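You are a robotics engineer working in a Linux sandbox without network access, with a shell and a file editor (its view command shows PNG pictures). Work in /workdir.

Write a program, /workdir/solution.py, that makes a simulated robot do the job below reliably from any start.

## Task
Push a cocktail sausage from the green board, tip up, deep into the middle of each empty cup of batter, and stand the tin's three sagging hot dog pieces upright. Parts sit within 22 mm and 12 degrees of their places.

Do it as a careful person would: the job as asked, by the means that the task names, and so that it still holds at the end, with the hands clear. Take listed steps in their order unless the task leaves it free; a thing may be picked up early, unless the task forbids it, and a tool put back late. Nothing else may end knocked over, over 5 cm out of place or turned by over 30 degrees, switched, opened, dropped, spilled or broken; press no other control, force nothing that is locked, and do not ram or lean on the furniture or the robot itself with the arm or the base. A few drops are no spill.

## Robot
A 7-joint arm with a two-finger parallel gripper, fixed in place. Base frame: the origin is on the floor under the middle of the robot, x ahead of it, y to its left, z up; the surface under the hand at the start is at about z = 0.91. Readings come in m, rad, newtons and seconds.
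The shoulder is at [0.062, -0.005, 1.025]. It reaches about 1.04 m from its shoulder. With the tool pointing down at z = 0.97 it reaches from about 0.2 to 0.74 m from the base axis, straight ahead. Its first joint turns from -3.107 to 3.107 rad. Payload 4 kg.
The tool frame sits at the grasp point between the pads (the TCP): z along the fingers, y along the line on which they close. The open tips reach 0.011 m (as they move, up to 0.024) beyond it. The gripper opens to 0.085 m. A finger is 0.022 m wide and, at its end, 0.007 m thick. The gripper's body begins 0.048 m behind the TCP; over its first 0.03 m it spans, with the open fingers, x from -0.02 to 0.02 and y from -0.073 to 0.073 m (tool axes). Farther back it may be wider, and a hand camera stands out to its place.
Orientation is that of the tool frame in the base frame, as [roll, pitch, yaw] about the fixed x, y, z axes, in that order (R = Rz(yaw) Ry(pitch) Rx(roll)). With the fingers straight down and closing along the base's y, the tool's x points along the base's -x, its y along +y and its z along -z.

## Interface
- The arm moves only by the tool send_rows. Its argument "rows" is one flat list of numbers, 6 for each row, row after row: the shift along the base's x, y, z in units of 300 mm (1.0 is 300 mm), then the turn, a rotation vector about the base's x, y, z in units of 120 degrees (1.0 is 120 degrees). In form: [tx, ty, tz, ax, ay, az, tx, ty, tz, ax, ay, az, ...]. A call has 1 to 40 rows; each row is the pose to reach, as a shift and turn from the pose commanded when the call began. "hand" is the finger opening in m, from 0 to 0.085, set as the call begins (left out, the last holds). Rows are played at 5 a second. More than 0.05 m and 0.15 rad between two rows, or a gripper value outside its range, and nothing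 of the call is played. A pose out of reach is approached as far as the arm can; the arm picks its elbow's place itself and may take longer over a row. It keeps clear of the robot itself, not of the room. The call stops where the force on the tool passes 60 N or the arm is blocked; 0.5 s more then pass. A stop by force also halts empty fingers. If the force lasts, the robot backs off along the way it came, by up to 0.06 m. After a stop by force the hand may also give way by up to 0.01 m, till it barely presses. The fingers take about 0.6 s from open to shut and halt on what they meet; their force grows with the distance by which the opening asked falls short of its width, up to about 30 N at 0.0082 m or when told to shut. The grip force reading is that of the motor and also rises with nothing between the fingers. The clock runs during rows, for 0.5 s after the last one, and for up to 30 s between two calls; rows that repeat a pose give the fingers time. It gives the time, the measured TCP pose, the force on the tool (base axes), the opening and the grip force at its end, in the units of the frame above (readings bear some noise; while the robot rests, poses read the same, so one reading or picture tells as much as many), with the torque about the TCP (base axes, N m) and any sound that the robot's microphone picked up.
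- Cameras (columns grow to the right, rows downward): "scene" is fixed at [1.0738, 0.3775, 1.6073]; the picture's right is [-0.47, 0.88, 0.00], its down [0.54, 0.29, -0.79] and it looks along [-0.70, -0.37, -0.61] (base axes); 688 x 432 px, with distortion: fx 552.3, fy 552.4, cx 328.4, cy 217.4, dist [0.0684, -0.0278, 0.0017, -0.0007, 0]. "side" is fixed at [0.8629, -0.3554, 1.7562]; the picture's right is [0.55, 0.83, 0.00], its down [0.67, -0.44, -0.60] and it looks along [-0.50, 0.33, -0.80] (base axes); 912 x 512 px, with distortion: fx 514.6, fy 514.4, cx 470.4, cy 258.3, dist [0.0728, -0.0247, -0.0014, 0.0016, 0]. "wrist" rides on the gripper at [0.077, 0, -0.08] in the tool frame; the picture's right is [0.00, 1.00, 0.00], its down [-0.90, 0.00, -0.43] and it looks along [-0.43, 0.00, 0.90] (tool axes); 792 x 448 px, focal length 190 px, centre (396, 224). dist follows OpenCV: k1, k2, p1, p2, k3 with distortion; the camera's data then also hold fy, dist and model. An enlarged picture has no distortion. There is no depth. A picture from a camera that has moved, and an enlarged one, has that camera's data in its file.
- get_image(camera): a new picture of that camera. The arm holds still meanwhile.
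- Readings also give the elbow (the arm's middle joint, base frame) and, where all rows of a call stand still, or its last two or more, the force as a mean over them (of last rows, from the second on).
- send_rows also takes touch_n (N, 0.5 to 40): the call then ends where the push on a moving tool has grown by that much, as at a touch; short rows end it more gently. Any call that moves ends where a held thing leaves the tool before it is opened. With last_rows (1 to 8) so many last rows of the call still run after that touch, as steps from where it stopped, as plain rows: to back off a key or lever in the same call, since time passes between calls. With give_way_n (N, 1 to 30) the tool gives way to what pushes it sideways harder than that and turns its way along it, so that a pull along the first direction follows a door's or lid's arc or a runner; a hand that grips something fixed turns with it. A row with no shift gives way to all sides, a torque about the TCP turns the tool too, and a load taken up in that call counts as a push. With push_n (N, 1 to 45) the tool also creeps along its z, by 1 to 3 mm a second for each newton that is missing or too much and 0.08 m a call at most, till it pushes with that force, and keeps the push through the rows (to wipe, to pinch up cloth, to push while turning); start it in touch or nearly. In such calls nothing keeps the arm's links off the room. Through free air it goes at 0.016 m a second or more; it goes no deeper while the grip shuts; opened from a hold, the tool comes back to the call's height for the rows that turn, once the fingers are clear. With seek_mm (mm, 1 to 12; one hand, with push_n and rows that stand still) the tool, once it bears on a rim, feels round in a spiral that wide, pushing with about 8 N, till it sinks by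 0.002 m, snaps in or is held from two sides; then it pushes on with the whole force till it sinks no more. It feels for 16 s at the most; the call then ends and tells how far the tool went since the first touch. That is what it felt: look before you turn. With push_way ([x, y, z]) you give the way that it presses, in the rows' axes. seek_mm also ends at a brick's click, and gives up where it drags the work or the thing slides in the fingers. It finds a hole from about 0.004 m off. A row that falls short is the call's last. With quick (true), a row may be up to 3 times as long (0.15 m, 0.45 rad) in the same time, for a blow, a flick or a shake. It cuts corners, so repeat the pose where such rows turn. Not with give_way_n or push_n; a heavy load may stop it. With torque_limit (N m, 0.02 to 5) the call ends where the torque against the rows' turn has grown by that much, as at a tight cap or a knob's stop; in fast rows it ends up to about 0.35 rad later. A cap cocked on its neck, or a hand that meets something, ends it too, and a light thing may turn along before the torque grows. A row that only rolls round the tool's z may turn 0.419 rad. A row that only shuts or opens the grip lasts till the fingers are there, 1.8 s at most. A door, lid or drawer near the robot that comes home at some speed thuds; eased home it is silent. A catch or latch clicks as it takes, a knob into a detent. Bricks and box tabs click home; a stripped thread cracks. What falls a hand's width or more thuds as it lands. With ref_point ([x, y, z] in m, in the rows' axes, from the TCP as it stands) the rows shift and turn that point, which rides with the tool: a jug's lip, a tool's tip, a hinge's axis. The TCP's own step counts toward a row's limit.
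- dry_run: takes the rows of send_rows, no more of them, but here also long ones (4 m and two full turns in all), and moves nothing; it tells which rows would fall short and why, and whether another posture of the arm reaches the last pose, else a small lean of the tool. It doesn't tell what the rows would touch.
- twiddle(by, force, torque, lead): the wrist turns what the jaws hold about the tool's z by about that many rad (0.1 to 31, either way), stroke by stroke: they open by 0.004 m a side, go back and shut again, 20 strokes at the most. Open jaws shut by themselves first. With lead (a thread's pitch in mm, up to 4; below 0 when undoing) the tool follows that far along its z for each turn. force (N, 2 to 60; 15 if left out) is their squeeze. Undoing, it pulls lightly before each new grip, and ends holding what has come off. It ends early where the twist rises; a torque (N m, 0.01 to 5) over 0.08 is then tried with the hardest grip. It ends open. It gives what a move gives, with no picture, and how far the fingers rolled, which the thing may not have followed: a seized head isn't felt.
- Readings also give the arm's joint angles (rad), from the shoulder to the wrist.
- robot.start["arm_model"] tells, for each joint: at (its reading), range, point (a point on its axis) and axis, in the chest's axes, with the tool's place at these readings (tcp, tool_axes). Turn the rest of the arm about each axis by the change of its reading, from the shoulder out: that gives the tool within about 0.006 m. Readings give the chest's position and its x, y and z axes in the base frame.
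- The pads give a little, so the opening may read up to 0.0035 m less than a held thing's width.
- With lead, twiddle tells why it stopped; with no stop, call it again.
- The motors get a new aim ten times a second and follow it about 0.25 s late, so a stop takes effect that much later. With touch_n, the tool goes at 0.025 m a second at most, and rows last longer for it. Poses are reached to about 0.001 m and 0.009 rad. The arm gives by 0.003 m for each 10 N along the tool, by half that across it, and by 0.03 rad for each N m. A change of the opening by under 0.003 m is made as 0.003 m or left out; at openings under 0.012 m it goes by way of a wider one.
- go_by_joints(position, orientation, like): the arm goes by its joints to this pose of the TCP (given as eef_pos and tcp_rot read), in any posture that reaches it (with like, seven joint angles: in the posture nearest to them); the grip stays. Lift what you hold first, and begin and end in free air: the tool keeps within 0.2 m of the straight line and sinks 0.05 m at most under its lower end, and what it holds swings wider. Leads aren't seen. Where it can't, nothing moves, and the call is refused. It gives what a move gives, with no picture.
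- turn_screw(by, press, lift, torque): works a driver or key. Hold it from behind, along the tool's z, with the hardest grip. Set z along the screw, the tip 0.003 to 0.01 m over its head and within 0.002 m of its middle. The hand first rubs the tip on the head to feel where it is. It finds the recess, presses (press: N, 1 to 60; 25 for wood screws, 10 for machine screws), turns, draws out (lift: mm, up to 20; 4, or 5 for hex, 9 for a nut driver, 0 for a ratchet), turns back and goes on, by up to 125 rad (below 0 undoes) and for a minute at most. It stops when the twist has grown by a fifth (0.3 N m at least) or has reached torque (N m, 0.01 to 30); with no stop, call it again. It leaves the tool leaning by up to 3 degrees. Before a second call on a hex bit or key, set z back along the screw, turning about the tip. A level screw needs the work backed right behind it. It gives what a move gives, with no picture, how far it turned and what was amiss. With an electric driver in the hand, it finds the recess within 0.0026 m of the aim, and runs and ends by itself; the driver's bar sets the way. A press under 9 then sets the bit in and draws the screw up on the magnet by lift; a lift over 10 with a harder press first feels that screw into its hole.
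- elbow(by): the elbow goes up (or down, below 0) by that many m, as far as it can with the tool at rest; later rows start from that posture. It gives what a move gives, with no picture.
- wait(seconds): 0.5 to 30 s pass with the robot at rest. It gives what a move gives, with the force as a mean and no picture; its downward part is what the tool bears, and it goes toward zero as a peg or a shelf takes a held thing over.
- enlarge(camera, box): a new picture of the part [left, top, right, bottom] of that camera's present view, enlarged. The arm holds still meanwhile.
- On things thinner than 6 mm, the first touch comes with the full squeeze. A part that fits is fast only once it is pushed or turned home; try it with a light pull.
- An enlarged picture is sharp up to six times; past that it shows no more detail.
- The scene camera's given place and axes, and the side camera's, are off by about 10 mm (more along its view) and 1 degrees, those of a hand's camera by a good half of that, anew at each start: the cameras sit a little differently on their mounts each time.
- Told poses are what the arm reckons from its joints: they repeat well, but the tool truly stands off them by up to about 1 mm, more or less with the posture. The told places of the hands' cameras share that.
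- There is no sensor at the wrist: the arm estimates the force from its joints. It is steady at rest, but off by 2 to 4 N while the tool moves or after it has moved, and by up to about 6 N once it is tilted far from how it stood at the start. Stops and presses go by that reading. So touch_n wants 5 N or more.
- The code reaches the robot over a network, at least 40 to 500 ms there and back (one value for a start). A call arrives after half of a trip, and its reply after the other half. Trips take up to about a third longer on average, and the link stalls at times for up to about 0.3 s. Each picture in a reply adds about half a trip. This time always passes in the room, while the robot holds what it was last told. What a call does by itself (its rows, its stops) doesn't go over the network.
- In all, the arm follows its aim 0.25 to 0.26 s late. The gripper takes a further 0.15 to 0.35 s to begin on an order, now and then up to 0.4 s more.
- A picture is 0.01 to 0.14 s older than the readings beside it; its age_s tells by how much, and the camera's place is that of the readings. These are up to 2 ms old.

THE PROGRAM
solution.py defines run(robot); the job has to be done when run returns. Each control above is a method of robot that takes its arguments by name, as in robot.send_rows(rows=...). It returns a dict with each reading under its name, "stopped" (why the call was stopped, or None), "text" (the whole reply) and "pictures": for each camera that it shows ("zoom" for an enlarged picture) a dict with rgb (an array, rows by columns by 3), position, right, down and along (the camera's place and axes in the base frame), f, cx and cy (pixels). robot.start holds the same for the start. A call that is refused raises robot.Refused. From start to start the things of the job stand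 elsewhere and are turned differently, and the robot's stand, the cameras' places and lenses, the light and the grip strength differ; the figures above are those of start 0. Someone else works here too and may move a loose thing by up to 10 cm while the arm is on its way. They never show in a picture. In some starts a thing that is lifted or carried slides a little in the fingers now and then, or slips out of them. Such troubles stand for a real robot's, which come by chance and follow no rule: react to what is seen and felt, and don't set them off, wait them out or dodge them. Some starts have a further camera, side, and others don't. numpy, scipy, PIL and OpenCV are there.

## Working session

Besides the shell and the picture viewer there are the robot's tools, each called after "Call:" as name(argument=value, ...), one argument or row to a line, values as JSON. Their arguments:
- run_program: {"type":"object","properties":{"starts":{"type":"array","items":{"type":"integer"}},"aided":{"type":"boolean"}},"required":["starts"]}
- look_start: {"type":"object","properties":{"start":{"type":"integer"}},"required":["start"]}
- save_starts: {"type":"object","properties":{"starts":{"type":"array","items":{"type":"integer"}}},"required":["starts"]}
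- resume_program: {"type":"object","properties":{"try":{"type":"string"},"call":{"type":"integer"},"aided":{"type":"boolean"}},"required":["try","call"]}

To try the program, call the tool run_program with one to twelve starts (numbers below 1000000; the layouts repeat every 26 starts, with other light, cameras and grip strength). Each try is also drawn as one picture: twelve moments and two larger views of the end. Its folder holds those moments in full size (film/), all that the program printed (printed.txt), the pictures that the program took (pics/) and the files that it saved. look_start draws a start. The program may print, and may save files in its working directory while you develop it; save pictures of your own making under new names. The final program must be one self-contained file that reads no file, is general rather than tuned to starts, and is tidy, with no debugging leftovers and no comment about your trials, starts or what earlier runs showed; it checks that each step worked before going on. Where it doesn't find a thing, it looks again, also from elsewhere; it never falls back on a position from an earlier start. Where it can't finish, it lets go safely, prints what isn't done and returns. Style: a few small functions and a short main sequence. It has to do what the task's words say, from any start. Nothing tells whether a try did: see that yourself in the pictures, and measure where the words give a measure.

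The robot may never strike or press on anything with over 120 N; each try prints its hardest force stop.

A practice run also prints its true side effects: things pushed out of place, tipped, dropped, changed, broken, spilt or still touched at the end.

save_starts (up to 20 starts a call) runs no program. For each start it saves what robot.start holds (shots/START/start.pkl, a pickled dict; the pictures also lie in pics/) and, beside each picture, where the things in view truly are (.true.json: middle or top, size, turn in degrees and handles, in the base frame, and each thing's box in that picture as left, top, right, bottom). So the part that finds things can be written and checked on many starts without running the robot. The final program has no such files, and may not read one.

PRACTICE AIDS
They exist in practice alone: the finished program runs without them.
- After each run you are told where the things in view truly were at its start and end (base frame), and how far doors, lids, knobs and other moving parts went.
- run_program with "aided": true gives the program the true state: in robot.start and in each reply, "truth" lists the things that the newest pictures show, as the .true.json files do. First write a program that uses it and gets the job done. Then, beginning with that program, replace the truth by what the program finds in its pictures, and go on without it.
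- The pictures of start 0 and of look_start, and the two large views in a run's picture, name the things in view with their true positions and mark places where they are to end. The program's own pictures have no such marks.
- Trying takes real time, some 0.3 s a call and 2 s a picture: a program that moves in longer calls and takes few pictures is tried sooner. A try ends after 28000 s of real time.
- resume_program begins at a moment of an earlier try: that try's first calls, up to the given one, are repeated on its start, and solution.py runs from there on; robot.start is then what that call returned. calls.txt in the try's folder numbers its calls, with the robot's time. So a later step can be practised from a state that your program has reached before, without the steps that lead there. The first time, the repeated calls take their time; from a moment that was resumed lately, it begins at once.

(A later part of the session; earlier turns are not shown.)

```bash
cd /workdir && wc -l tmp/sol.py tmp/dbg.py && sed -n 1,420p tmp/sol.py
```

```text
  806 tmp/sol.py
   68 tmp/dbg.py
  874 total
"""Plants a cocktail sausage in each empty cup of batter and stands the hot dog pieces upright.

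Things are found with the wrist camera, by their outlines in pictures from several sides. Poses are
4 x 4 matrices in the base frame. A sausage's or piece's pose sits at its tip, with z toward the tip.
"""
from collections import namedtuple
from contextlib import suppress
from functools import cached_property, partial
from itertools import islice, product

import cv2
import numpy as np
from scipy import ndimage
from scipy.optimize import least_squares
from scipy.spatial.transform import Rotation

UP = np.array([0.0, 0.0, 1.0])
COUNTER, CUP_FLOOR, BOARD, BATTER, RIM = 0.910, 0.912, 0.919, 0.938, 0.941  # heights
CARRY_HEIGHT, LOOK_HEIGHT = 1.032, 1.12  # of a carried sausage's tip, of the tool while it looks
TIN_HALF_SIZE, CUP_RADIUS = np.array([0.172, 0.138]), 0.0345
CUPS = np.array([[0.0838 * i, 0.0866 * j, -0.0015] for i in (1.5, 0.5, -0.5, -1.5) for j in (-1, 0, 1)])
LENGTH, WIDTH, THICKNESS = 0.046, 0.020, 0.009  # of a sausage; a piece is half as thick
SHOULDER, UPPER_ARM, FOREARM, HAND = np.array([0.06, 0, 1.025]), 0.4208, 0.3143, 0.3095
MAST = np.array([-0.065, 0.165, 0])  # the pole on the robot's stand
CAMERA, FINGERTIP = np.array([0.077, 0, -0.08]), 0.0235  # in the tool frame
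CAMERA_AXES = np.array([[0, 1, 0], [-0.9023, 0, -0.431], [-0.431, 0, 0.9023]]).T
FOCAL, CENTRE = 190, np.array([396, 224])

Body = namedtuple("Body", "pose shape")
Grip = namedtuple("Grip", "pose width play cost")
Plan = namedtuple("Plan", "cost grip start goal")


class Mishap(Exception):
    """A step did not work out."""


# Geometry

def turn(vector):
    return Rotation.from_rotvec(vector).as_matrix()


def frame(position=0, axes=np.eye(3)):
    pose = np.eye(4)
    pose[:3, 3], pose[:3, :3] = position, axes
    return pose


def apply(pose, points):
    return points @ pose[:3, :3].T + pose[:3, 3]


def heading(angle):
    return np.array([np.cos(angle), np.sin(angle), 0])


def azimuth(vector):
    return np.arctan2(vector[1], vector[0])


def wrap(angle):
    return (angle + np.pi) % (2 * np.pi) - np.pi


def apart(a, b):
    """Level distance."""
    return np.linalg.norm(a[..., :2] - b[..., :2], axis=-1)


def swing(a, b):
    """The shortest rotation vector from one direction to another."""
    normal = np.cross(a, b)
    sine = np.linalg.norm(normal)
    return normal * np.arctan2(sine, a @ b) / max(sine, 1e-12)


def tilt(pose):
    return np.degrees(np.arccos(np.clip(pose[2, 2], -1, 1)))


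def pointing(tip, axis):
    """The pose of a body along this axis, with its y level."""
    return frame(tip, turn(UP * azimuth(axis)) @ turn([0, np.arccos(np.clip(axis[2], -1, 1)), 0]))


def middle(pose):
    return apply(pose, -UP * LENGTH / 2)


def grid(low, high, step):
    ticks = [np.arange(a, b + 1e-9, step, dtype=np.float32) for a, b in zip(low, high)]
    return np.stack(np.meshgrid(*ticks, indexing="ij"), -1)


def surface(section):
    """Points on a round-nosed rod of this cross-section."""
    nose = np.linspace(0, np.pi / 2, 8)
    rings = [*zip(np.sin(nose), 0.012 * (np.cos(nose) - 1)), *product([1], np.linspace(-0.016, -LENGTH, 8))]
    return np.array([[scale * x, scale * y, z] for scale, z in rings for x, y in section])


COMPASS = np.array([heading(a) for a in np.radians(np.arange(0, 360, 45))])
CIRCLE = 0.0097 * np.array([heading(a)[:2] for a in np.radians(np.arange(0, 360, 15))])
SAUSAGE = surface(CIRCLE)
PIECE = surface(CIRCLE[:13] * [1, 0.9]) - [0, THICKNESS / 2, 0]


# The arm

def tool_axes(yaw, lean):
    """Fingers down with the camera toward yaw, then tipped by a level rotation vector."""
    return turn(lean) @ turn(UP * yaw) @ np.diag([1.0, -1, -1])


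def joints(pose):
    """The joint angles for a tool pose, with the elbow on top."""
    wrist = apply(pose, -UP * HAND) - SHOULDER
    elbow = np.arccos(np.clip((wrist @ wrist - UPPER_ARM**2 - FOREARM**2) / (2 * UPPER_ARM * FOREARM), -1, 1))
    shoulder = (np.arctan2(np.hypot(*wrist[:2]), wrist[2])
                - np.arctan2(FOREARM * np.sin(elbow), UPPER_ARM + FOREARM * np.cos(elbow)))
    hand = (turn(UP * azimuth(wrist)) @ turn([0, shoulder + elbow, 0])).T @ pose[:3, :3] * [-1, -1, 1]
    return np.array([azimuth(wrist), shoulder, 0, elbow, -azimuth(hand[:, 2]),
                     np.arccos(np.clip(hand[2, 2], -1, 1)), -np.arctan2(hand[2, 1], -hand[2, 0])])


def mast_gap(pose):
    """How far the arm stays from the mast, seen from above, with the elbow on top."""
    return apart(np.linspace(SHOULDER, apply(pose, -UP * HAND), 15), MAST).min()


def route(start, end, step=0.04, pivot=np.zeros(3)):
    """Tool poses that take the pivot along a straight line without winding up the wrist."""
    def coordinates(pose):
        lean = swing(-UP, pose[:3, 2])
        ahead = joints(pose)[0]
        return np.r_[apply(pose, pivot), ahead + wrap(azimuth(turn(-lean) @ pose[:3, 0]) - ahead), lean]

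    a, b = coordinates(start), coordinates(end)
    angle = abs(b[3] - a[3]) + np.linalg.norm(b[4:] - a[4:])
    count = int(max(np.linalg.norm(b[:3] - a[:3]) / step, angle / min(0.1, 15 * step))) + 1
    return [frame(c[:3], tool_axes(c[3], c[4:])) @ frame(-pivot) for c in np.linspace(a, b, count + 1)[1:]]


def beyond_hand(x, y):
    """Whether the wrist camera sees past the hand in this direction."""
    return y < 0.11 + 0.9 * np.maximum(0, abs(x) - 0.47)


def directions(pose, target, size):
    """Where the wrist camera at a tool pose has the bounds of a round region, per unit of focal length."""
    bounds = np.r_[target + size * COMPASS - UP * 0.015, target + size * COMPASS + UP * 0.025]
    seen = (apply(np.linalg.inv(pose), bounds) - CAMERA) @ CAMERA_AXES
    return seen[:, :2] / seen[:, 2:]


class Arm:
    def __init__(self, robot):
        self.robot, self.reply = robot, robot.start
        self.aim, self.missed = self.pose, []

    @property
    def pose(self):
        return frame(self.reply["eef_pos"], Rotation.from_euler("xyz", self.reply["tcp_rot"]).as_matrix())

    def reaches(self, pose):
        """Whether a pose is clear of the arm's limits, the mast, and poses that it has failed to reach."""
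        q, hand = joints(pose), apply(pose, np.outer(np.linspace(-HAND, 0, 4), UP))
        return (0.5 < q[3] < 2.42 and np.cos(q[4]) * np.sin(q[5]) > 0.2 and q[5] < 1.98 and abs(q[6]) < 2.6
                and apart(hand, SHOULDER).min() > 0.13 and apart(hand, MAST).min() > 0.16
                and all(np.linalg.norm((pose - other) * [1, 1, 1, 3]) > 0.35 for other in self.missed))

    def play(self, poses, **options):
        """Goes through the poses and tells whether it got to their end."""
        for first in range(0, len(poses), 20):
            part = poses[first:first + 20]
            rows = [np.r_[(pose - self.aim)[:3, 3] / 0.3,
                          Rotation.from_matrix(pose[:3, :3] @ self.aim[:3, :3].T).as_rotvec() / np.radians(120)]
                    for pose in part]
            self.reply = self.robot.send_rows(rows=np.concatenate(rows).tolist(), **options)
            self.aim = self.pose if self.reply["stopped"] else part[-1]
            if self.reply["stopped"]:
                return False
        return True

    def move(self, pose, step=0.04, pivot=np.zeros(3), **options):
        """Moves through free air."""
        if not self.play(route(self.aim, pose, step, pivot) + [pose] * 2, **options):
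            raise Mishap(self.reply["stopped"])
        if np.linalg.norm((self.pose - pose)[:3, 3]) > 0.005:
            self.aim = self.pose
            self.missed.append(pose)
            raise Mishap("the arm fell short")

    def feel(self, pose, step=0.004, pivot=np.zeros(3)):
        """Moves slowly, as far as the pose or a touch; tells whether it got there."""
        return self.play(route(self.aim, pose, step, pivot) + [pose], touch_n=7)

    def rise(self, height):
        """Lifts the tool to at least this height, drawing it in as far as its reach requires."""
        if self.aim[2, 3] < height - 0.005:
            inward = -heading(azimuth(self.aim[:3, 3] - SHOULDER))
            ends = [frame(UP * (height - self.aim[2, 3]) + pull * inward) @ self.aim for pull in np.arange(0, 0.2, 0.01)]
            self.move(next(filter(self.reaches, ends), ends[0]))

    def fly(self, pose):
        """Goes to a pose high above the counter and takes the elbow-on-top posture there."""
        self.rise(1.09)
        with suppress(self.robot.Refused):
            self.reply = self.robot.go_by_joints(
                position=pose[:3, 3].tolist(), like=joints(pose).tolist(),
                orientation=Rotation.from_matrix(pose[:3, :3]).as_euler("xyz").tolist())
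            self.aim = self.pose if self.reply["stopped"] else pose
        self.move(pose)

    def set_hand(self, opening):
        self.play([self.aim] * 5, hand=opening)

    def holds(self, width):
        return abs(self.reply["gripper_width"] - width) < 0.0027 and self.reply["grasp_force"] > 3

    def picture(self, target=None, size=0.0):
        """The wrist camera's whole picture, or the part around a target, enlarged."""
        if target is None:
            return self.robot.get_image(camera="wrist")["pictures"]["wrist"]
        pixels = np.clip(directions(self.pose, target, size) * FOCAL + CENTRE, 0, 2 * CENTRE).astype(int)
        box = [*pixels.min(0).tolist(), *pixels.max(0).tolist()]
        return self.robot.enlarge(camera="wrist", box=box)["pictures"]["zoom"]

    def viewpoints(self, target, size, side, yaw, spread):
        """Tool poses from which the wrist camera sees a region from about that side, the best first."""
        ahead = azimuth(target - SHOULDER)
        wanted = np.r_[target[:2], LOOK_HEIGHT + max(0, size - 0.06)] + spread * heading(ahead + side)
        leans = [tool_axes(ahead + yaw, lean * np.cross(heading(ahead), UP)) for lean in np.arange(-0.2, 1, 0.1)]
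        shifts = grid([-0.39, -0.39, 0], [0.39, 0.39, 0], 0.03).reshape(-1, 3)
        for shift, axes in product(shifts[np.linalg.norm(shifts, axis=1).argsort()], leans):
            pose = frame(wanted + shift - axes @ CAMERA * [1, 1, 0], axes)
            x, y = directions(pose, target, size).T
            if beyond_hand(x, y).all() and y.min() > -1 and self.reaches(pose) and mast_gap(pose) > 0.085:
                yield pose

    def look(self, target, size, side, yaw=0.0, spread=0.2):
        for pose in islice(self.viewpoints(target, size, side, yaw, spread), 3):
            with suppress(Mishap):
                self.fly(pose)
                return self.picture(target, size)
        raise Mishap("something is out of the camera's reach")


# Seeing

class View:
    """A wrist picture, with the counter's colour and the camera's seat on its mount allowed for."""

    def __init__(self, picture, white, mount):
        self.picture = picture
        self.colour = np.log(cv2.GaussianBlur(picture["rgb"].astype(np.float32), (0, 0), 0.7) + 8) - white
        self.redness = self.colour @ np.float32([1, -1.25, 0.25])
        self.focal, self.centre = picture["f"], np.array([picture["cx"], picture["cy"]]) - 0.5
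        self.clear = beyond_hand(*((np.indices(self.redness.shape).T[..., ::-1] - self.centre) / self.focal).T)
        self.seat(mount)

    def seat(self, mount):
        told = np.array([self.picture[key] for key in ("right", "down", "along")]).T
        self.axes, self.eye = told @ turn(mount[:3]), self.picture["position"] + told @ mount[3:]

    def project(self, points):
        seen = (points - self.eye) @ self.axes
        return seen[..., :2] / np.maximum(seen[..., 2:], 1e-3) * self.focal + self.centre

    def pixel_size(self, points):
        return np.linalg.norm(points - self.eye, axis=-1) / self.focal

    def sample(self, image, points):
        """An image's values at a grid of points in the room; NaN where they are out of sight."""
        pixels = self.project(points).astype(np.float32).reshape(len(points), -1, 2)
        image = np.where(self.clear, image, np.nan).astype(np.float32)
        return cv2.remap(image, pixels, None, cv2.INTER_LINEAR, borderValue=np.nan).reshape(points.shape[:-1])

    @cached_property
    def edge_distance(self):
        red = cv2.morphologyEx(np.uint8(self.redness > 0.19), cv2.MORPH_OPEN, np.ones((5, 5)))
        meat = np.uint8(ndimage.binary_fill_holes(red))
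        inside, outside = (cv2.distanceTransform(mask, cv2.DIST_L2, 5) - 0.5 for mask in (meat, 1 - meat))
        return cv2.GaussianBlur(np.where(meat, -inside, outside), (0, 0), 1)

    def off_meat(self, points, slack=0.0):
        """How many millimetres the points appear outside the outline of the meat."""
        scale = 1000 * self.pixel_size(points)
        pixels = self.project(points) + slack / scale[:, None]
        return scale * ndimage.map_coordinates(self.edge_distance, pixels.T[::-1], order=1, mode="nearest")

    def outline(self, body, floor):
        """Evenly spaced points of a body's outline, without its foot, which mirrors what it stands on."""
        pixels = self.project(apply(body.pose, body.shape)).astype(np.float32)
        hull = cv2.convexHull(pixels, returnPoints=False)[:, 0]
        hull = np.r_[hull, hull[0]]
        along = np.r_[0, np.cumsum(np.linalg.norm(np.diff(pixels[hull], axis=0), axis=1))]
        spaced = np.linspace(0, along[-1], 60, endpoint=False)
        points = np.array([np.interp(spaced, along, column) for column in body.shape[hull].T]).T
        placed = apply(body.pose, points)
        high = placed[:, 2] >= np.clip(floor, placed[:, 2].max() - 0.028, np.percentile(placed[:, 2], 80))
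        return points[high & (abs(self.project(placed) - CENTRE) < CENTRE - 2).all(1)]

    def shows(self, body, millimetres=2.0):
        nose = apply(body.pose, body.shape[body.shape[:, 2] > -0.018])
        return np.mean(self.off_meat(nose) < millimetres) > 0.9


def counter_colour(views):
    colours = np.concatenate([view.colour[view.clear][::7] for view in views])
    brightness = colours.sum(1)
    return np.median(colours[brightness > np.percentile(brightness, 60)], 0)


def tin_pose(tin):
    return frame([tin[0], tin[1], RIM], turn(UP * tin[2]))


def search_tin(views, plane, step):
    """The x, y and turn at which the pattern of cups best fits round patches of batter."""
    radius = np.linalg.norm(grid([-0.044] * 2, [0.044] * 2, step), axis=-1)
    batter, metal = radius < 0.024, (radius > 0.035) & (radius < 0.044)
    total = count = 0
    for view in views:
        yellow = view.sample(view.colour @ [0.5, 0.5, -1], plane)
        seen = cv2.erode(np.uint8(np.isfinite(yellow)), np.ones(radius.shape))
        contrast = cv2.filter2D(np.nan_to_num(yellow), -1, batter / batter.sum() - metal / metal.sum())
        total, count = total + seen * contrast, count + seen
    likeness, found = total / np.maximum(count, 1), []
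    for yaw in np.radians(np.arange(-90, 90, 2)):
        shifts = np.round(CUPS @ turn(UP * yaw).T / step).astype(int)
        score = sum(np.roll(likeness, -shift[:2], (0, 1)) for shift in shifts)
        found.append((np.r_[plane.reshape(-1, 3)[score.argmax(), :2], yaw], score.max()))
    return max(found, key=lambda match: match[1])[0]


def sight_rims(view, cups):
    """The cups whose rims show near their expected places, each with the pixel of its middle."""
    offsets = grid([-0.04] * 2, [0.04] * 2, 0.001) @ np.array([1, 1j])
    ring = np.exp(-0.5 * ((abs(offsets) - CUP_RADIUS) / 0.0013) ** 2)
    kernel = ring / ring.sum() * np.exp(2j * np.angle(offsets))
    span, sightings = np.array([0.054, 0.054, 0]), []
    for index, cup in enumerate(cups):
        patch = grid(cup - span, cup + span, 0.001)[:, :, 0]
        grey = view.sample(view.colour.mean(2), patch)
        if np.isnan(grey).mean() > 0.35:
            continue
        dx, dy = np.nan_to_num(np.gradient(grey))
        edges = (dx + 1j * dy) ** 2 / (dx**2 + dy**2 + 0.03**2)
        score = sum(cv2.filter2D(part(edges).astype(np.float32), -1, part(kernel).copy())
                    for part in (np.real, np.imag))[40:-40, 40:-40]
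        if score.max() > 0.2:
            peak = np.maximum(score - 0.8 * score.max(), 0)
            sightings.append((index, view.project(np.einsum("ij,ijk", peak, patch[40:-40, 40:-40]) / peak.sum())))
    return sightings


def rim_errors(view, cups, sightings):
    return np.reshape([(view.project(cups[i]) - pixel) * view.pixel_size(cups[i]) for i, pixel in sightings], (-1, 2))


def fit_tin(views, tin, mount):
    """Refines the tin's place together with the camera's seat on its mount."""
    def misfit(x):
        for view in views:
            view.seat(x[3:])
        errors = [rim_errors(view, apply(tin_pose(x), CUPS), seen) for view, seen in zip(views, sightings)]
        return np.r_[np.concatenate(errors).ravel() / 0.0005, x[3:6] / 0.01, x[6:] / 0.005]

    unknowns = np.r_[tin, mount]
    for _ in range(2):
        sightings = [sight_rims(view, apply(tin_pose(unknowns), CUPS)) for view in views]
        unknowns = least_squares(misfit, unknowns, loss="soft_l1", x_scale=0.01).x
    if len({cup for seen in sightings for cup, _ in seen}) < len(CUPS) or np.median(abs(misfit(unknowns))) > 2:
        raise Mishap("the tin's cups can't be made out")
    return unknowns[:3], unknowns[3:]


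def find_board(views, plane):
    """Points on the largest green patch."""
    samples = np.array([view.sample(view.redness, plane) for view in views])
    labels, count = ndimage.label(ndimage.binary_fill_holes((samples < -0.25).sum(0) > 0.4 * np.isfinite(samples).sum(0)))
    if not count:
        raise Mishap("the green board is not to be seen")
    return plane[labels == 1 + np.bincount(labels.ravel())[1:].argmax()]


def carve(views, low, high, step, level):
    """Clumps of points that look like meat from all sides."""
    points = grid(low, high, step)
    red = seen = deep_red = 0
    for view in views:
        redness = view.sample(view.redness, points)
        red, deep_red, seen = red + (redness > level), deep_red + (redness > 0.35), seen + np.isfinite(redness)
    labels, count = ndimage.label((red >= 2) & (red >= 0.8 * seen))
    sizes = np.bincount(labels.ravel()) * step**3
    cores = np.unique(labels[(deep_red >= 2) & (deep_red >= 0.6 * seen)])
    return [points[labels == k].astype(float) for k in cores if k and sizes[k] > 6e-7]


def fit_body(views, body, floor):
    """Moves a body till its outline lies on that of the meat; returns the misfit (mm) and the body."""
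    def nudged(x):
        return frame(body.pose[:3, 3] + x[:3] / 1000, turn(x[3:6] / 20) @ body.pose[:3, :3])

    def misfit(x):
        pose = nudged(x)
        return np.concatenate([view.off_meat(apply(pose, outline), slack)
                               for view, outline, slack in zip(views, outlines, x[6:].reshape(-1, 2))])

    x = np.zeros(6 + 2 * len(views))
    for scale in (3, 1.5, 0.7, 0.4):
        outlines = [view.outline(body, floor) for view in views]
        prior = np.r_[np.full(6, 0.02), np.full(2 * len(views), scale)]
        for _ in range(4):
            error = misfit(x)
            slopes = np.array([(misfit(x + dx) - error) / 0.1 for dx in 0.1 * np.eye(len(x))])
            weighted = slopes / (1 + (error / scale) ** 2)
            x -= np.linalg.solve(weighted @ slopes.T + np.diag(prior + 0.3), weighted @ error + prior * x)
```

```bash
cd /workdir && sed -n 420,1100p tmp/sol.py
```

```text
            x -= np.linalg.solve(weighted @ slopes.T + np.diag(prior + 0.3), weighted @ error + prior * x)
        body, x[:6] = Body(nudged(x), body.shape), 0
    return np.minimum(abs(np.r_[misfit(x), 2]), 2).mean(), body


def guesses(clump, shape):
    """Poses from which to start fitting a body to a clump."""
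    centre = clump.mean(0)
    axis = np.linalg.svd(clump - centre, full_matrices=False)[2][0]
    axis *= np.copysign(1, axis[2])
    axes = [axis, UP] + ([-axis] if shape is SAUSAGE and axis[2] < 0.7 else [])
    spins = [0] if shape is SAUSAGE else np.radians([0, 90, 180, 270])
    return [pointing(centre + way * ((clump - centre) @ way).max(), way) @ frame(0, turn(UP * spin))
            for way, spin in product(axes, spins)]


def distinct(fits):
    """The well-fitting bodies, best first, without those that overlap a better one."""
    bodies = []
    for error, body in sorted(fits, key=lambda fit: fit[0]):
        neck = apply(body.pose, -UP * 0.01)
        spines = [apply(other.pose, np.outer(np.linspace(0, -LENGTH, 12), UP)) for other in bodies]
        if error < 0.9 and all(np.linalg.norm(spine - neck, axis=1).min() > 0.008 for spine in spines):
            bodies.append(body)
    return bodies


class Scene:
    """What is known of the counter: the tin, the board, and the meat as clumps of points."""

    def __init__(self, arm):
        self.arm, self.white, self.mount = arm, 0, np.zeros(6)
        self.tin, self.board, self.meat = None, None, []
        self.piece_cups = None
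        self.finished = {}  # for each cup that was seen to be in order, the bodies in it

    @property
    def cups(self):
        return apply(tin_pose(self.tin), CUPS)

    def view(self, picture):
        return View(picture, self.white, self.mount)

    def on_tin(self, points):
        return (abs(apply(np.linalg.inv(tin_pose(self.tin)), points)[..., :2]) < TIN_HALF_SIZE).all(-1)

    def empty_cups(self):
        meat = np.concatenate([np.zeros((0, 3)), *(clump for clump in self.meat if clump[:, 2].min() < 0.95)])
        return [i for i, cup in enumerate(self.cups) if np.sum(apart(meat, cup) < 0.025) < 20]

    def loose(self):
        """The middles of the sausage-sized clumps outside the cups, the tallest first."""
        clumps = [clump for clump in self.meat
                  if 50 < len(clump) < 900 and clump[:, 2].min() < RIM and not self.on_tin(clump.mean(0))]
        return [clump.mean(0) for clump in sorted(clumps, key=lambda clump: -np.percentile(clump[:, 2], 80))]

    def forget(self, spot, radius):
        self.meat = [clump for clump in self.meat if apart(clump.mean(0), spot) > radius]

    def survey(self, shift=0.0):
        """Looks over the whole counter."""
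        pictures = []
        for bearing, (radius, lean) in zip(shift + np.linspace(-0.5, 1.25, 8), [(0.4, -0.1), (0.6, 0.3)] * 4):
            axes = tool_axes(bearing, lean * np.cross(heading(bearing), UP))
            self.arm.fly(frame(SHOULDER + radius * heading(bearing) + 0.255 * UP - axes @ CAMERA, axes))
            pictures.append(self.arm.picture())
        self.white = counter_colour([View(picture, 0, self.mount) for picture in pictures])
        low, high, step = (-0.3, -0.6), (1.0, 0.95), 0.004
        plane = grid([*low, 0], [*high, 0], step)[:, :, 0]
        self.measure_tin(search_tin([self.view(picture) for picture in pictures], plane + UP * BATTER, step))
        views = [self.view(picture) for picture in pictures]
        self.board = find_board(views, plane + UP * BOARD)
        self.meat = carve(views, [*low, COUNTER + step], [*high, 0.98], step, 0.25)
        if self.piece_cups is None:
            self.piece_cups = [i for i in range(len(CUPS)) if i not in self.empty_cups()]

    def measure_tin(self, rough):
        """Looks at the tin more closely, and checks that the finished cups are still as they were."""
        before = rough if self.tin is None else self.tin
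        rough[2] = before[2] + wrap(2 * (rough[2] - before[2])) / 2
        views = [self.view(self.arm.look(tin_pose(rough)[:3, 3], 0.16, side, yaw, spread))
                 for side, yaw, spread in ((1.5, 1.5, 0.04), (0, 0, 0.1), (np.pi, 0, 0.1), (-1.5, -1.5, 0.04))]
        self.tin, self.mount = fit_tin(views, rough, self.mount)
        shift = tin_pose(self.tin) @ np.linalg.inv(tin_pose(before))
        for cup, bodies in list(self.finished.items()):
            self.finished[cup] = [Body(shift @ body.pose, body.shape) for body in bodies]
            if not all(view.shows(body, 3) for view in views for body in self.finished[cup]):
                del self.finished[cup]

    def tin_in_place(self):
        view = self.view(self.arm.picture())
        errors = np.linalg.norm(rim_errors(view, self.cups, sight_rims(view, self.cups)), axis=1)
        return np.sum(errors < 0.004) > len(errors) / 2

    def examine(self, spot, shape, expected=()):
        """Looks at a spot from several sides; returns the bodies there, the nearest first."""
        sides = [0, 2.1, -2.1] if shape is SAUSAGE else [0, 1.25, 2.5, -2.5, -1.25]
        views = [self.view(self.arm.look(spot, 0.05, side)) for side in sides]
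        floor = BATTER if self.on_tin(spot) else COUNTER
        clumps = carve(views, [*spot[:2] - 0.05, floor + 0.004], [*spot[:2] + 0.05, 0.99], 0.0015, 0.19)
        starts = [pose for clump in clumps for pose in guesses(clump, shape)] + list(expected)
        bodies = distinct([fit_body(views, Body(pose, shape), floor) for pose in starts])
        return sorted(map(self.settled, bodies), key=lambda body: apart(middle(body.pose), spot))

    def settled(self, body):
        """The body squared with the board or the counter, if it seems to stand or lie on one."""
        centre, axis = middle(body.pose), body.pose[:3, 2]
        if self.on_tin(centre):
            return body
        if tilt(body.pose) < 20:
            return Body(frame(apply(body.pose, -UP * 0.012) + UP * 0.012), body.shape)
        for height in (COUNTER + WIDTH / 2, BOARD + WIDTH / 2):
            if abs(tilt(body.pose) - 90) < 6 and abs(centre[2] - height) < 0.004:
                return Body(pointing([*body.pose[:2, 3], height], heading(azimuth(axis))), body.shape)
        return Body(pointing(body.pose[:3, 3], axis), body.shape)


# Planning

def grip_pose(depth, pitch, spin=0.0, aside=0.0, ahead=0.0):
    """The tool's pose in a body's frame, with the fingertips this deep below the body's tip."""
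    axes = turn(UP * spin) @ turn([0, pitch, 0]) @ np.diag([1.0, -1, -1])
    return frame(-UP * depth, axes) @ frame([aside, 0, ahead - FINGERTIP])


def sausage_grips():
    for pitch in np.radians(np.arange(-110, 111, 10)):
        ahead = (0.0075 - 0.011 * abs(np.cos(pitch))) / abs(np.sin(pitch)) if abs(pitch) > 0.8 else 0
        yield Grip(grip_pose(0.02, pitch, ahead=ahead), WIDTH, 0.016, 2 * pitch**2)


def piece_grips():
    for quarter, pitch, aside, depth in product(range(4), np.radians([-30, -15, 0, 15, 30]),
                                                (-0.007, -0.004, 0, 0.004, 0.007), (0.014, 0.018)):
        by_edges = quarter % 2
        cost = 0.3 * by_edges + pitch**2 + (aside / 0.012) ** 2 + 80 * (0.018 - depth)
        yield Grip(grip_pose(depth, pitch, quarter * np.pi / 2, aside), WIDTH if by_edges else THICKNESS, 0.01, cost)


def hand_boxes(opening):
    """The hand's parts as least x, greatest x, half-width and foremost z; each extends backward."""
    return np.array([[-0.011, 0.011, opening / 2 + 0.007, FINGERTIP], [-0.009, 0.009, opening / 2 + 0.014, 0.018],
                     [-0.02, 0.02, opening / 2 + 0.03, -0.01], [-0.02, 0.02, 0.073, -0.048],
                     [-0.06, 0.04, 0.04, -0.066], [0, 0.1, 0.018, -0.07], [-0.048, 0.078, 0.048, -0.125]])


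class Site:
    """Body poses to choose from, each with a cost of its own, and what the hand must keep off there."""

    def __init__(self, scene, options, bodies=()):
        self.arm, self.options = scene.arm, list(options)
        top = apply(tin_pose(scene.tin), grid([*-TIN_HALF_SIZE, 0], [*TIN_HALF_SIZE, 0], 0.003).reshape(-1, 3))
        top = top[apart(top[:, None], scene.cups).min(1) > CUP_RADIUS - 0.002]
        meat = np.concatenate([np.zeros((0, 3)), *scene.meat, *(apply(body.pose, body.shape) for body in bodies)])
        centre = np.mean([pose[:3, 3] for pose, _ in self.options], axis=0)
        self.obstacles = [points[apart(points, centre) < 0.22] for points in (np.r_[top, scene.board], meat)]

    def cost(self, pose, opening):
        """How poor a place this is for the hand; infinite if it is out of reach or would touch something."""
        if not all(map(self.arm.reaches, (pose, pose @ frame(-UP * 0.05), frame(UP * 0.07) @ pose))):
            return np.inf
        x0, x1, half, front = hand_boxes(opening).T[..., None]
        drops = np.minimum(x0 * pose[2, 0], x1 * pose[2, 0]) - half * abs(pose[2, 1]) + front * pose[2, 2]
        gaps = [pose[2, 3] + drops.min() - COUNTER]
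        for points in self.obstacles:
            x, y, z = apply(np.linalg.inv(pose), points).T
            outside = [np.maximum(x0 - x, x - x1), abs(y) - half, z - front]
            gaps.append(np.sqrt(sum(np.maximum(part, 0) ** 2 for part in outside).min(initial=1)))
        if min(gaps) < 0.001:
            return np.inf
        strain = 0.05 * joints(pose)[6] ** 2 + (1 + pose[2, 2]) + 15 * max(0, 0.09 - mast_gap(pose))
        return strain + sum(3 * np.exp(-gap / 0.004) for gap in gaps)

    def best(self, grip, play):
        """The least cost of using a grip here, and the body pose that has it."""
        costs = [extra + self.cost(pose @ grip.pose, grip.width + play) for pose, extra in self.options]
        return min(costs), self.options[int(np.argmin(costs))][0]


def plan(grips, origin, destination):
    """The best way to take a body from one site to another; its cost is infinite if there is none."""
    best = Plan(np.inf, None, None, None)
    for grip in sorted(grips, key=lambda grip: grip.cost):
        if grip.cost < best.cost:
            taking, start = origin.best(grip, grip.play)
            if grip.cost + taking < best.cost:
                leaving, goal = destination.best(grip, grip.play / 2)
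                best = min(best, Plan(grip.cost + taking + leaving, grip, start, goal), key=lambda way: way.cost)
    return best


def spun(pose, count=24):
    """A round body's poses about its own axis, at no cost."""
    return [(pose @ frame(0, turn(UP * angle)), 0) for angle in np.arange(count) * 2 * np.pi / count]


def cup_site(scene, cup):
    """Upright on a cup's floor; the camera is best kept over the tin, away from what stands around it."""
    poses = spun(frame([*scene.cups[cup][:2], CUP_FLOOR + LENGTH + 0.001]))
    return Site(scene, [(pose, 20 * max(0, apart(apply(pose, CAMERA), scene.tin) - 0.17)) for pose, _ in poses])


def board_spots(scene):
    centre = scene.board.mean(0)
    along = np.linalg.svd(scene.board - centre, full_matrices=False)[2][0]
    return [centre + offset * along for offset in (0, -0.07, 0.07)]


def standing_site(scene):
    return Site(scene, [option for spot in board_spots(scene) for option in spun(frame(spot + UP * LENGTH))])


def lying_site(scene):
    """Lying on the board, at the cost of being stood up from there."""
    standing, options = standing_site(scene), []
    for spot, way in product(board_spots(scene), COMPASS):
        poses = spun(pointing(spot + UP * WIDTH / 2 + way * LENGTH / 2, way), 2)
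        onward = plan(sausage_grips(), Site(scene, poses), standing).cost
        options += [(pose, onward) for pose, _ in poses]
    return Site(scene, options)


def plan_sausage(scene, body, others, cup):
    """A way into the cup; failing that, a way to stand the sausage on the board, or to lay it there."""
    origin = Site(scene, spun(body.pose), others)
    sites = [partial(cup_site, cup=cup), standing_site, lying_site]
    for site in sites if tilt(body.pose) < 45 else sites[1:]:
        way = plan(sausage_grips(), origin, site(scene))
        if way.grip:
            return way
    raise Mishap("no grip fits a sausage")


def upright_goals(pose, cup):
    """A leaning body's pose after turning upright about its part in the batter, with small shifts."""
    length = np.clip((pose[2, 3] - 0.928) / pose[2, 2], 0.025, 0.045)
    pivot = apply(pose, -UP * length)
    axes = turn(swing(pose[:3, 2], UP)) @ pose[:3, :3]
    shifts = [np.zeros(3), *0.003 * COMPASS, *0.006 * COMPASS]
    return [(frame(pivot + shift + UP * (length - 0.005), axes),
             100 * np.linalg.norm(shift) + 300 * max(0, apart(pivot + shift, cup) - 0.016)) for shift in shifts]


def plan_straightening(scene, body, others, cup):
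    round_body = body.shape is SAUSAGE
    ways = [plan(sausage_grips() if round_body else piece_grips(),
                 Site(scene, [option], others), Site(scene, upright_goals(option[0], cup), others))
            for option in spun(body.pose, 12 if round_body else 1)]
    way = min(ways, key=lambda way: way.cost)
    if not way.grip:
        raise Mishap("no grip fits what leans in a cup")
    return way


# Handling

def take(scene, body, way):
    """Closes the fingers on a body, after a last look that it is still there."""
    arm, grip, pose = scene.arm, way.grip, way.start @ way.grip.pose
    arm.move(frame(UP * 0.03) @ pose @ frame(-UP * 0.05), hand=grip.width + grip.play)
    arm.move(pose @ frame(-UP * 0.05))
    if not scene.view(arm.picture(body.pose[:3, 3], 0.03)).shows(body):
        raise Mishap("it is no longer where it was seen")
    if not arm.feel(pose):
        raise Mishap("the fingers met something")
    arm.set_hand(grip.width - 0.005)
    if not arm.holds(grip.width):
        raise Mishap("the grip missed")


def let_go(arm, opening):
    arm.set_hand(opening)
    arm.move(arm.aim @ frame(-UP * 0.05), step=0.01)


def carry(arm, grip, goal):
    """Carries the held sausage low over the counter till it hangs above its goal."""
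    def raised(body_pose):
        height = CARRY_HEIGHT - LENGTH * (1 - body_pose[2, 2]) / 2
        return frame(UP * (height - body_pose[2, 3])) @ body_pose @ grip.pose

    tip = np.linalg.inv(grip.pose)
    arm.move(raised(arm.aim @ tip), step=0.02)
    arm.move(raised(goal), step=0.03, pivot=tip[:3, 3])
    if not arm.holds(grip.width):
        raise Mishap("the sausage slipped out")


def lower(arm, grip, goal):
    arm.move(frame(UP * 0.04) @ goal @ grip.pose, step=0.015)
    arm.feel(goal @ grip.pose, step=0.003)
    let_go(arm, grip.width + 0.75 * grip.play)


def straighten(scene, body, way):
    """Turns a body in the batter upright and pushes it to the cup's floor; returns its new pose."""
    arm, grip, goal = scene.arm, way.grip, way.goal
    take(scene, body, way)
    arm.feel(goal @ grip.pose, pivot=apply(np.linalg.inv(grip.pose), -UP * 0.035))
    arm.feel(frame(UP * (CUP_FLOOR + LENGTH + 0.002 - goal[2, 3])) @ goal @ grip.pose, step=0.0015)
    arm.play([frame(UP * 0.001) @ arm.pose])
    end = arm.pose @ np.linalg.inv(grip.pose)
    let_go(arm, grip.width + grip.play / 2)
    return end


def tend(scene, index, expected=()):
    """Looks at what stands in a cup, and sets right what leans or sticks out."""
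    cup = scene.cups[index]
    shape, count, limit = (PIECE, 2, 12) if index in scene.piece_cups else (SAUSAGE, 1, 8)
    for _ in range(5):
        bodies = [body for body in scene.examine(cup, shape, expected)
                  if apart(apply(body.pose, -UP * 0.04), cup) < CUP_RADIUS]
        if len(bodies) < count:
            raise Mishap("what is in a cup can't be made out")
        scene.forget(cup, 0.042)
        worst, *others = sorted(bodies, key=lambda body: -tilt(body.pose))
        if tilt(worst.pose) < limit and (shape is PIECE or worst.pose[2, 3] < CUP_FLOOR + LENGTH + 0.006):
            scene.meat += [apply(body.pose, body.shape) for body in bodies]
            scene.finished[index] = bodies
            return
        straightened = straighten(scene, worst, plan_straightening(scene, worst, others, cup))
        expected = [straightened] + [body.pose for body in others]
    raise Mishap("something in a cup won't stay upright")


def plant(scene, spot, cup):
    """Brings the sausage at a spot into a cup; one that lies is first stood up on the board."""
    for _ in range(4):
        bodies = scene.examine(spot, SAUSAGE)
        scene.forget(spot, 0.015)
        if not bodies or apart(middle(bodies[0].pose), spot) > 0.03:
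            return
        way = plan_sausage(scene, bodies[0], bodies[1:], cup)
        take(scene, bodies[0], way)
        carry(scene.arm, way.grip, way.goal)
        goal, spot = way.goal, middle(way.goal)
        if scene.on_tin(spot) and not scene.tin_in_place():
            scene.survey()
            goal = cup_site(scene, cup).best(way.grip, way.grip.play / 2)[1]
            scene.arm.move(frame(UP * 0.12) @ goal @ way.grip.pose)
        lower(scene.arm, way.grip, goal)
        if scene.on_tin(middle(goal)):
            return tend(scene, cup, [goal])
    raise Mishap("a sausage won't stand up")


def fill_cups(scene):
    for cup in set(range(len(CUPS))) - {*scene.piece_cups, *scene.finished, *scene.empty_cups()}:
        tend(scene, cup)
    while scene.loose() and scene.empty_cups():
        plant(scene, scene.loose()[0], scene.empty_cups()[0])


def stand_pieces(scene, first):
    cups = [cup for cup in scene.piece_cups if cup not in scene.finished]
    for cup in np.roll(cups, -first):
        tend(scene, int(cup))


def recover(scene):
    """Frees the hand after a mishap; a sausage that it carries is first set down on the board."""
    arm = scene.arm
    with suppress(Mishap, arm.robot.Refused):
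        if arm.holds(WIDTH) and arm.aim[2, 3] > 1:
            arm.fly(frame([*scene.board.mean(0)[:2], 1.09], arm.aim[:3, :3]))
            arm.feel(frame(-UP * 0.15) @ arm.aim)
        if arm.aim[2, 3] < 1.02:
            let_go(arm, min(0.085, arm.reply["gripper_width"] + 0.008))


def run(robot):
    scene, most, idle = Scene(Arm(robot)), 0, 0
    while idle < 4:
        try:
            scene.survey(shift=(0, 0.12, -0.12)[idle % 3])
            if len(scene.finished) == len(CUPS):
                break
            fill_cups(scene)
            if not scene.empty_cups():
                stand_pieces(scene, idle)
        except (Mishap, robot.Refused) as mishap:
            print("Looking again:", mishap)
            recover(scene)
        idle = 0 if len(scene.finished) > most else idle + 1
        most = max(most, len(scene.finished))
    print("Cups in order:", len(scene.finished))
```

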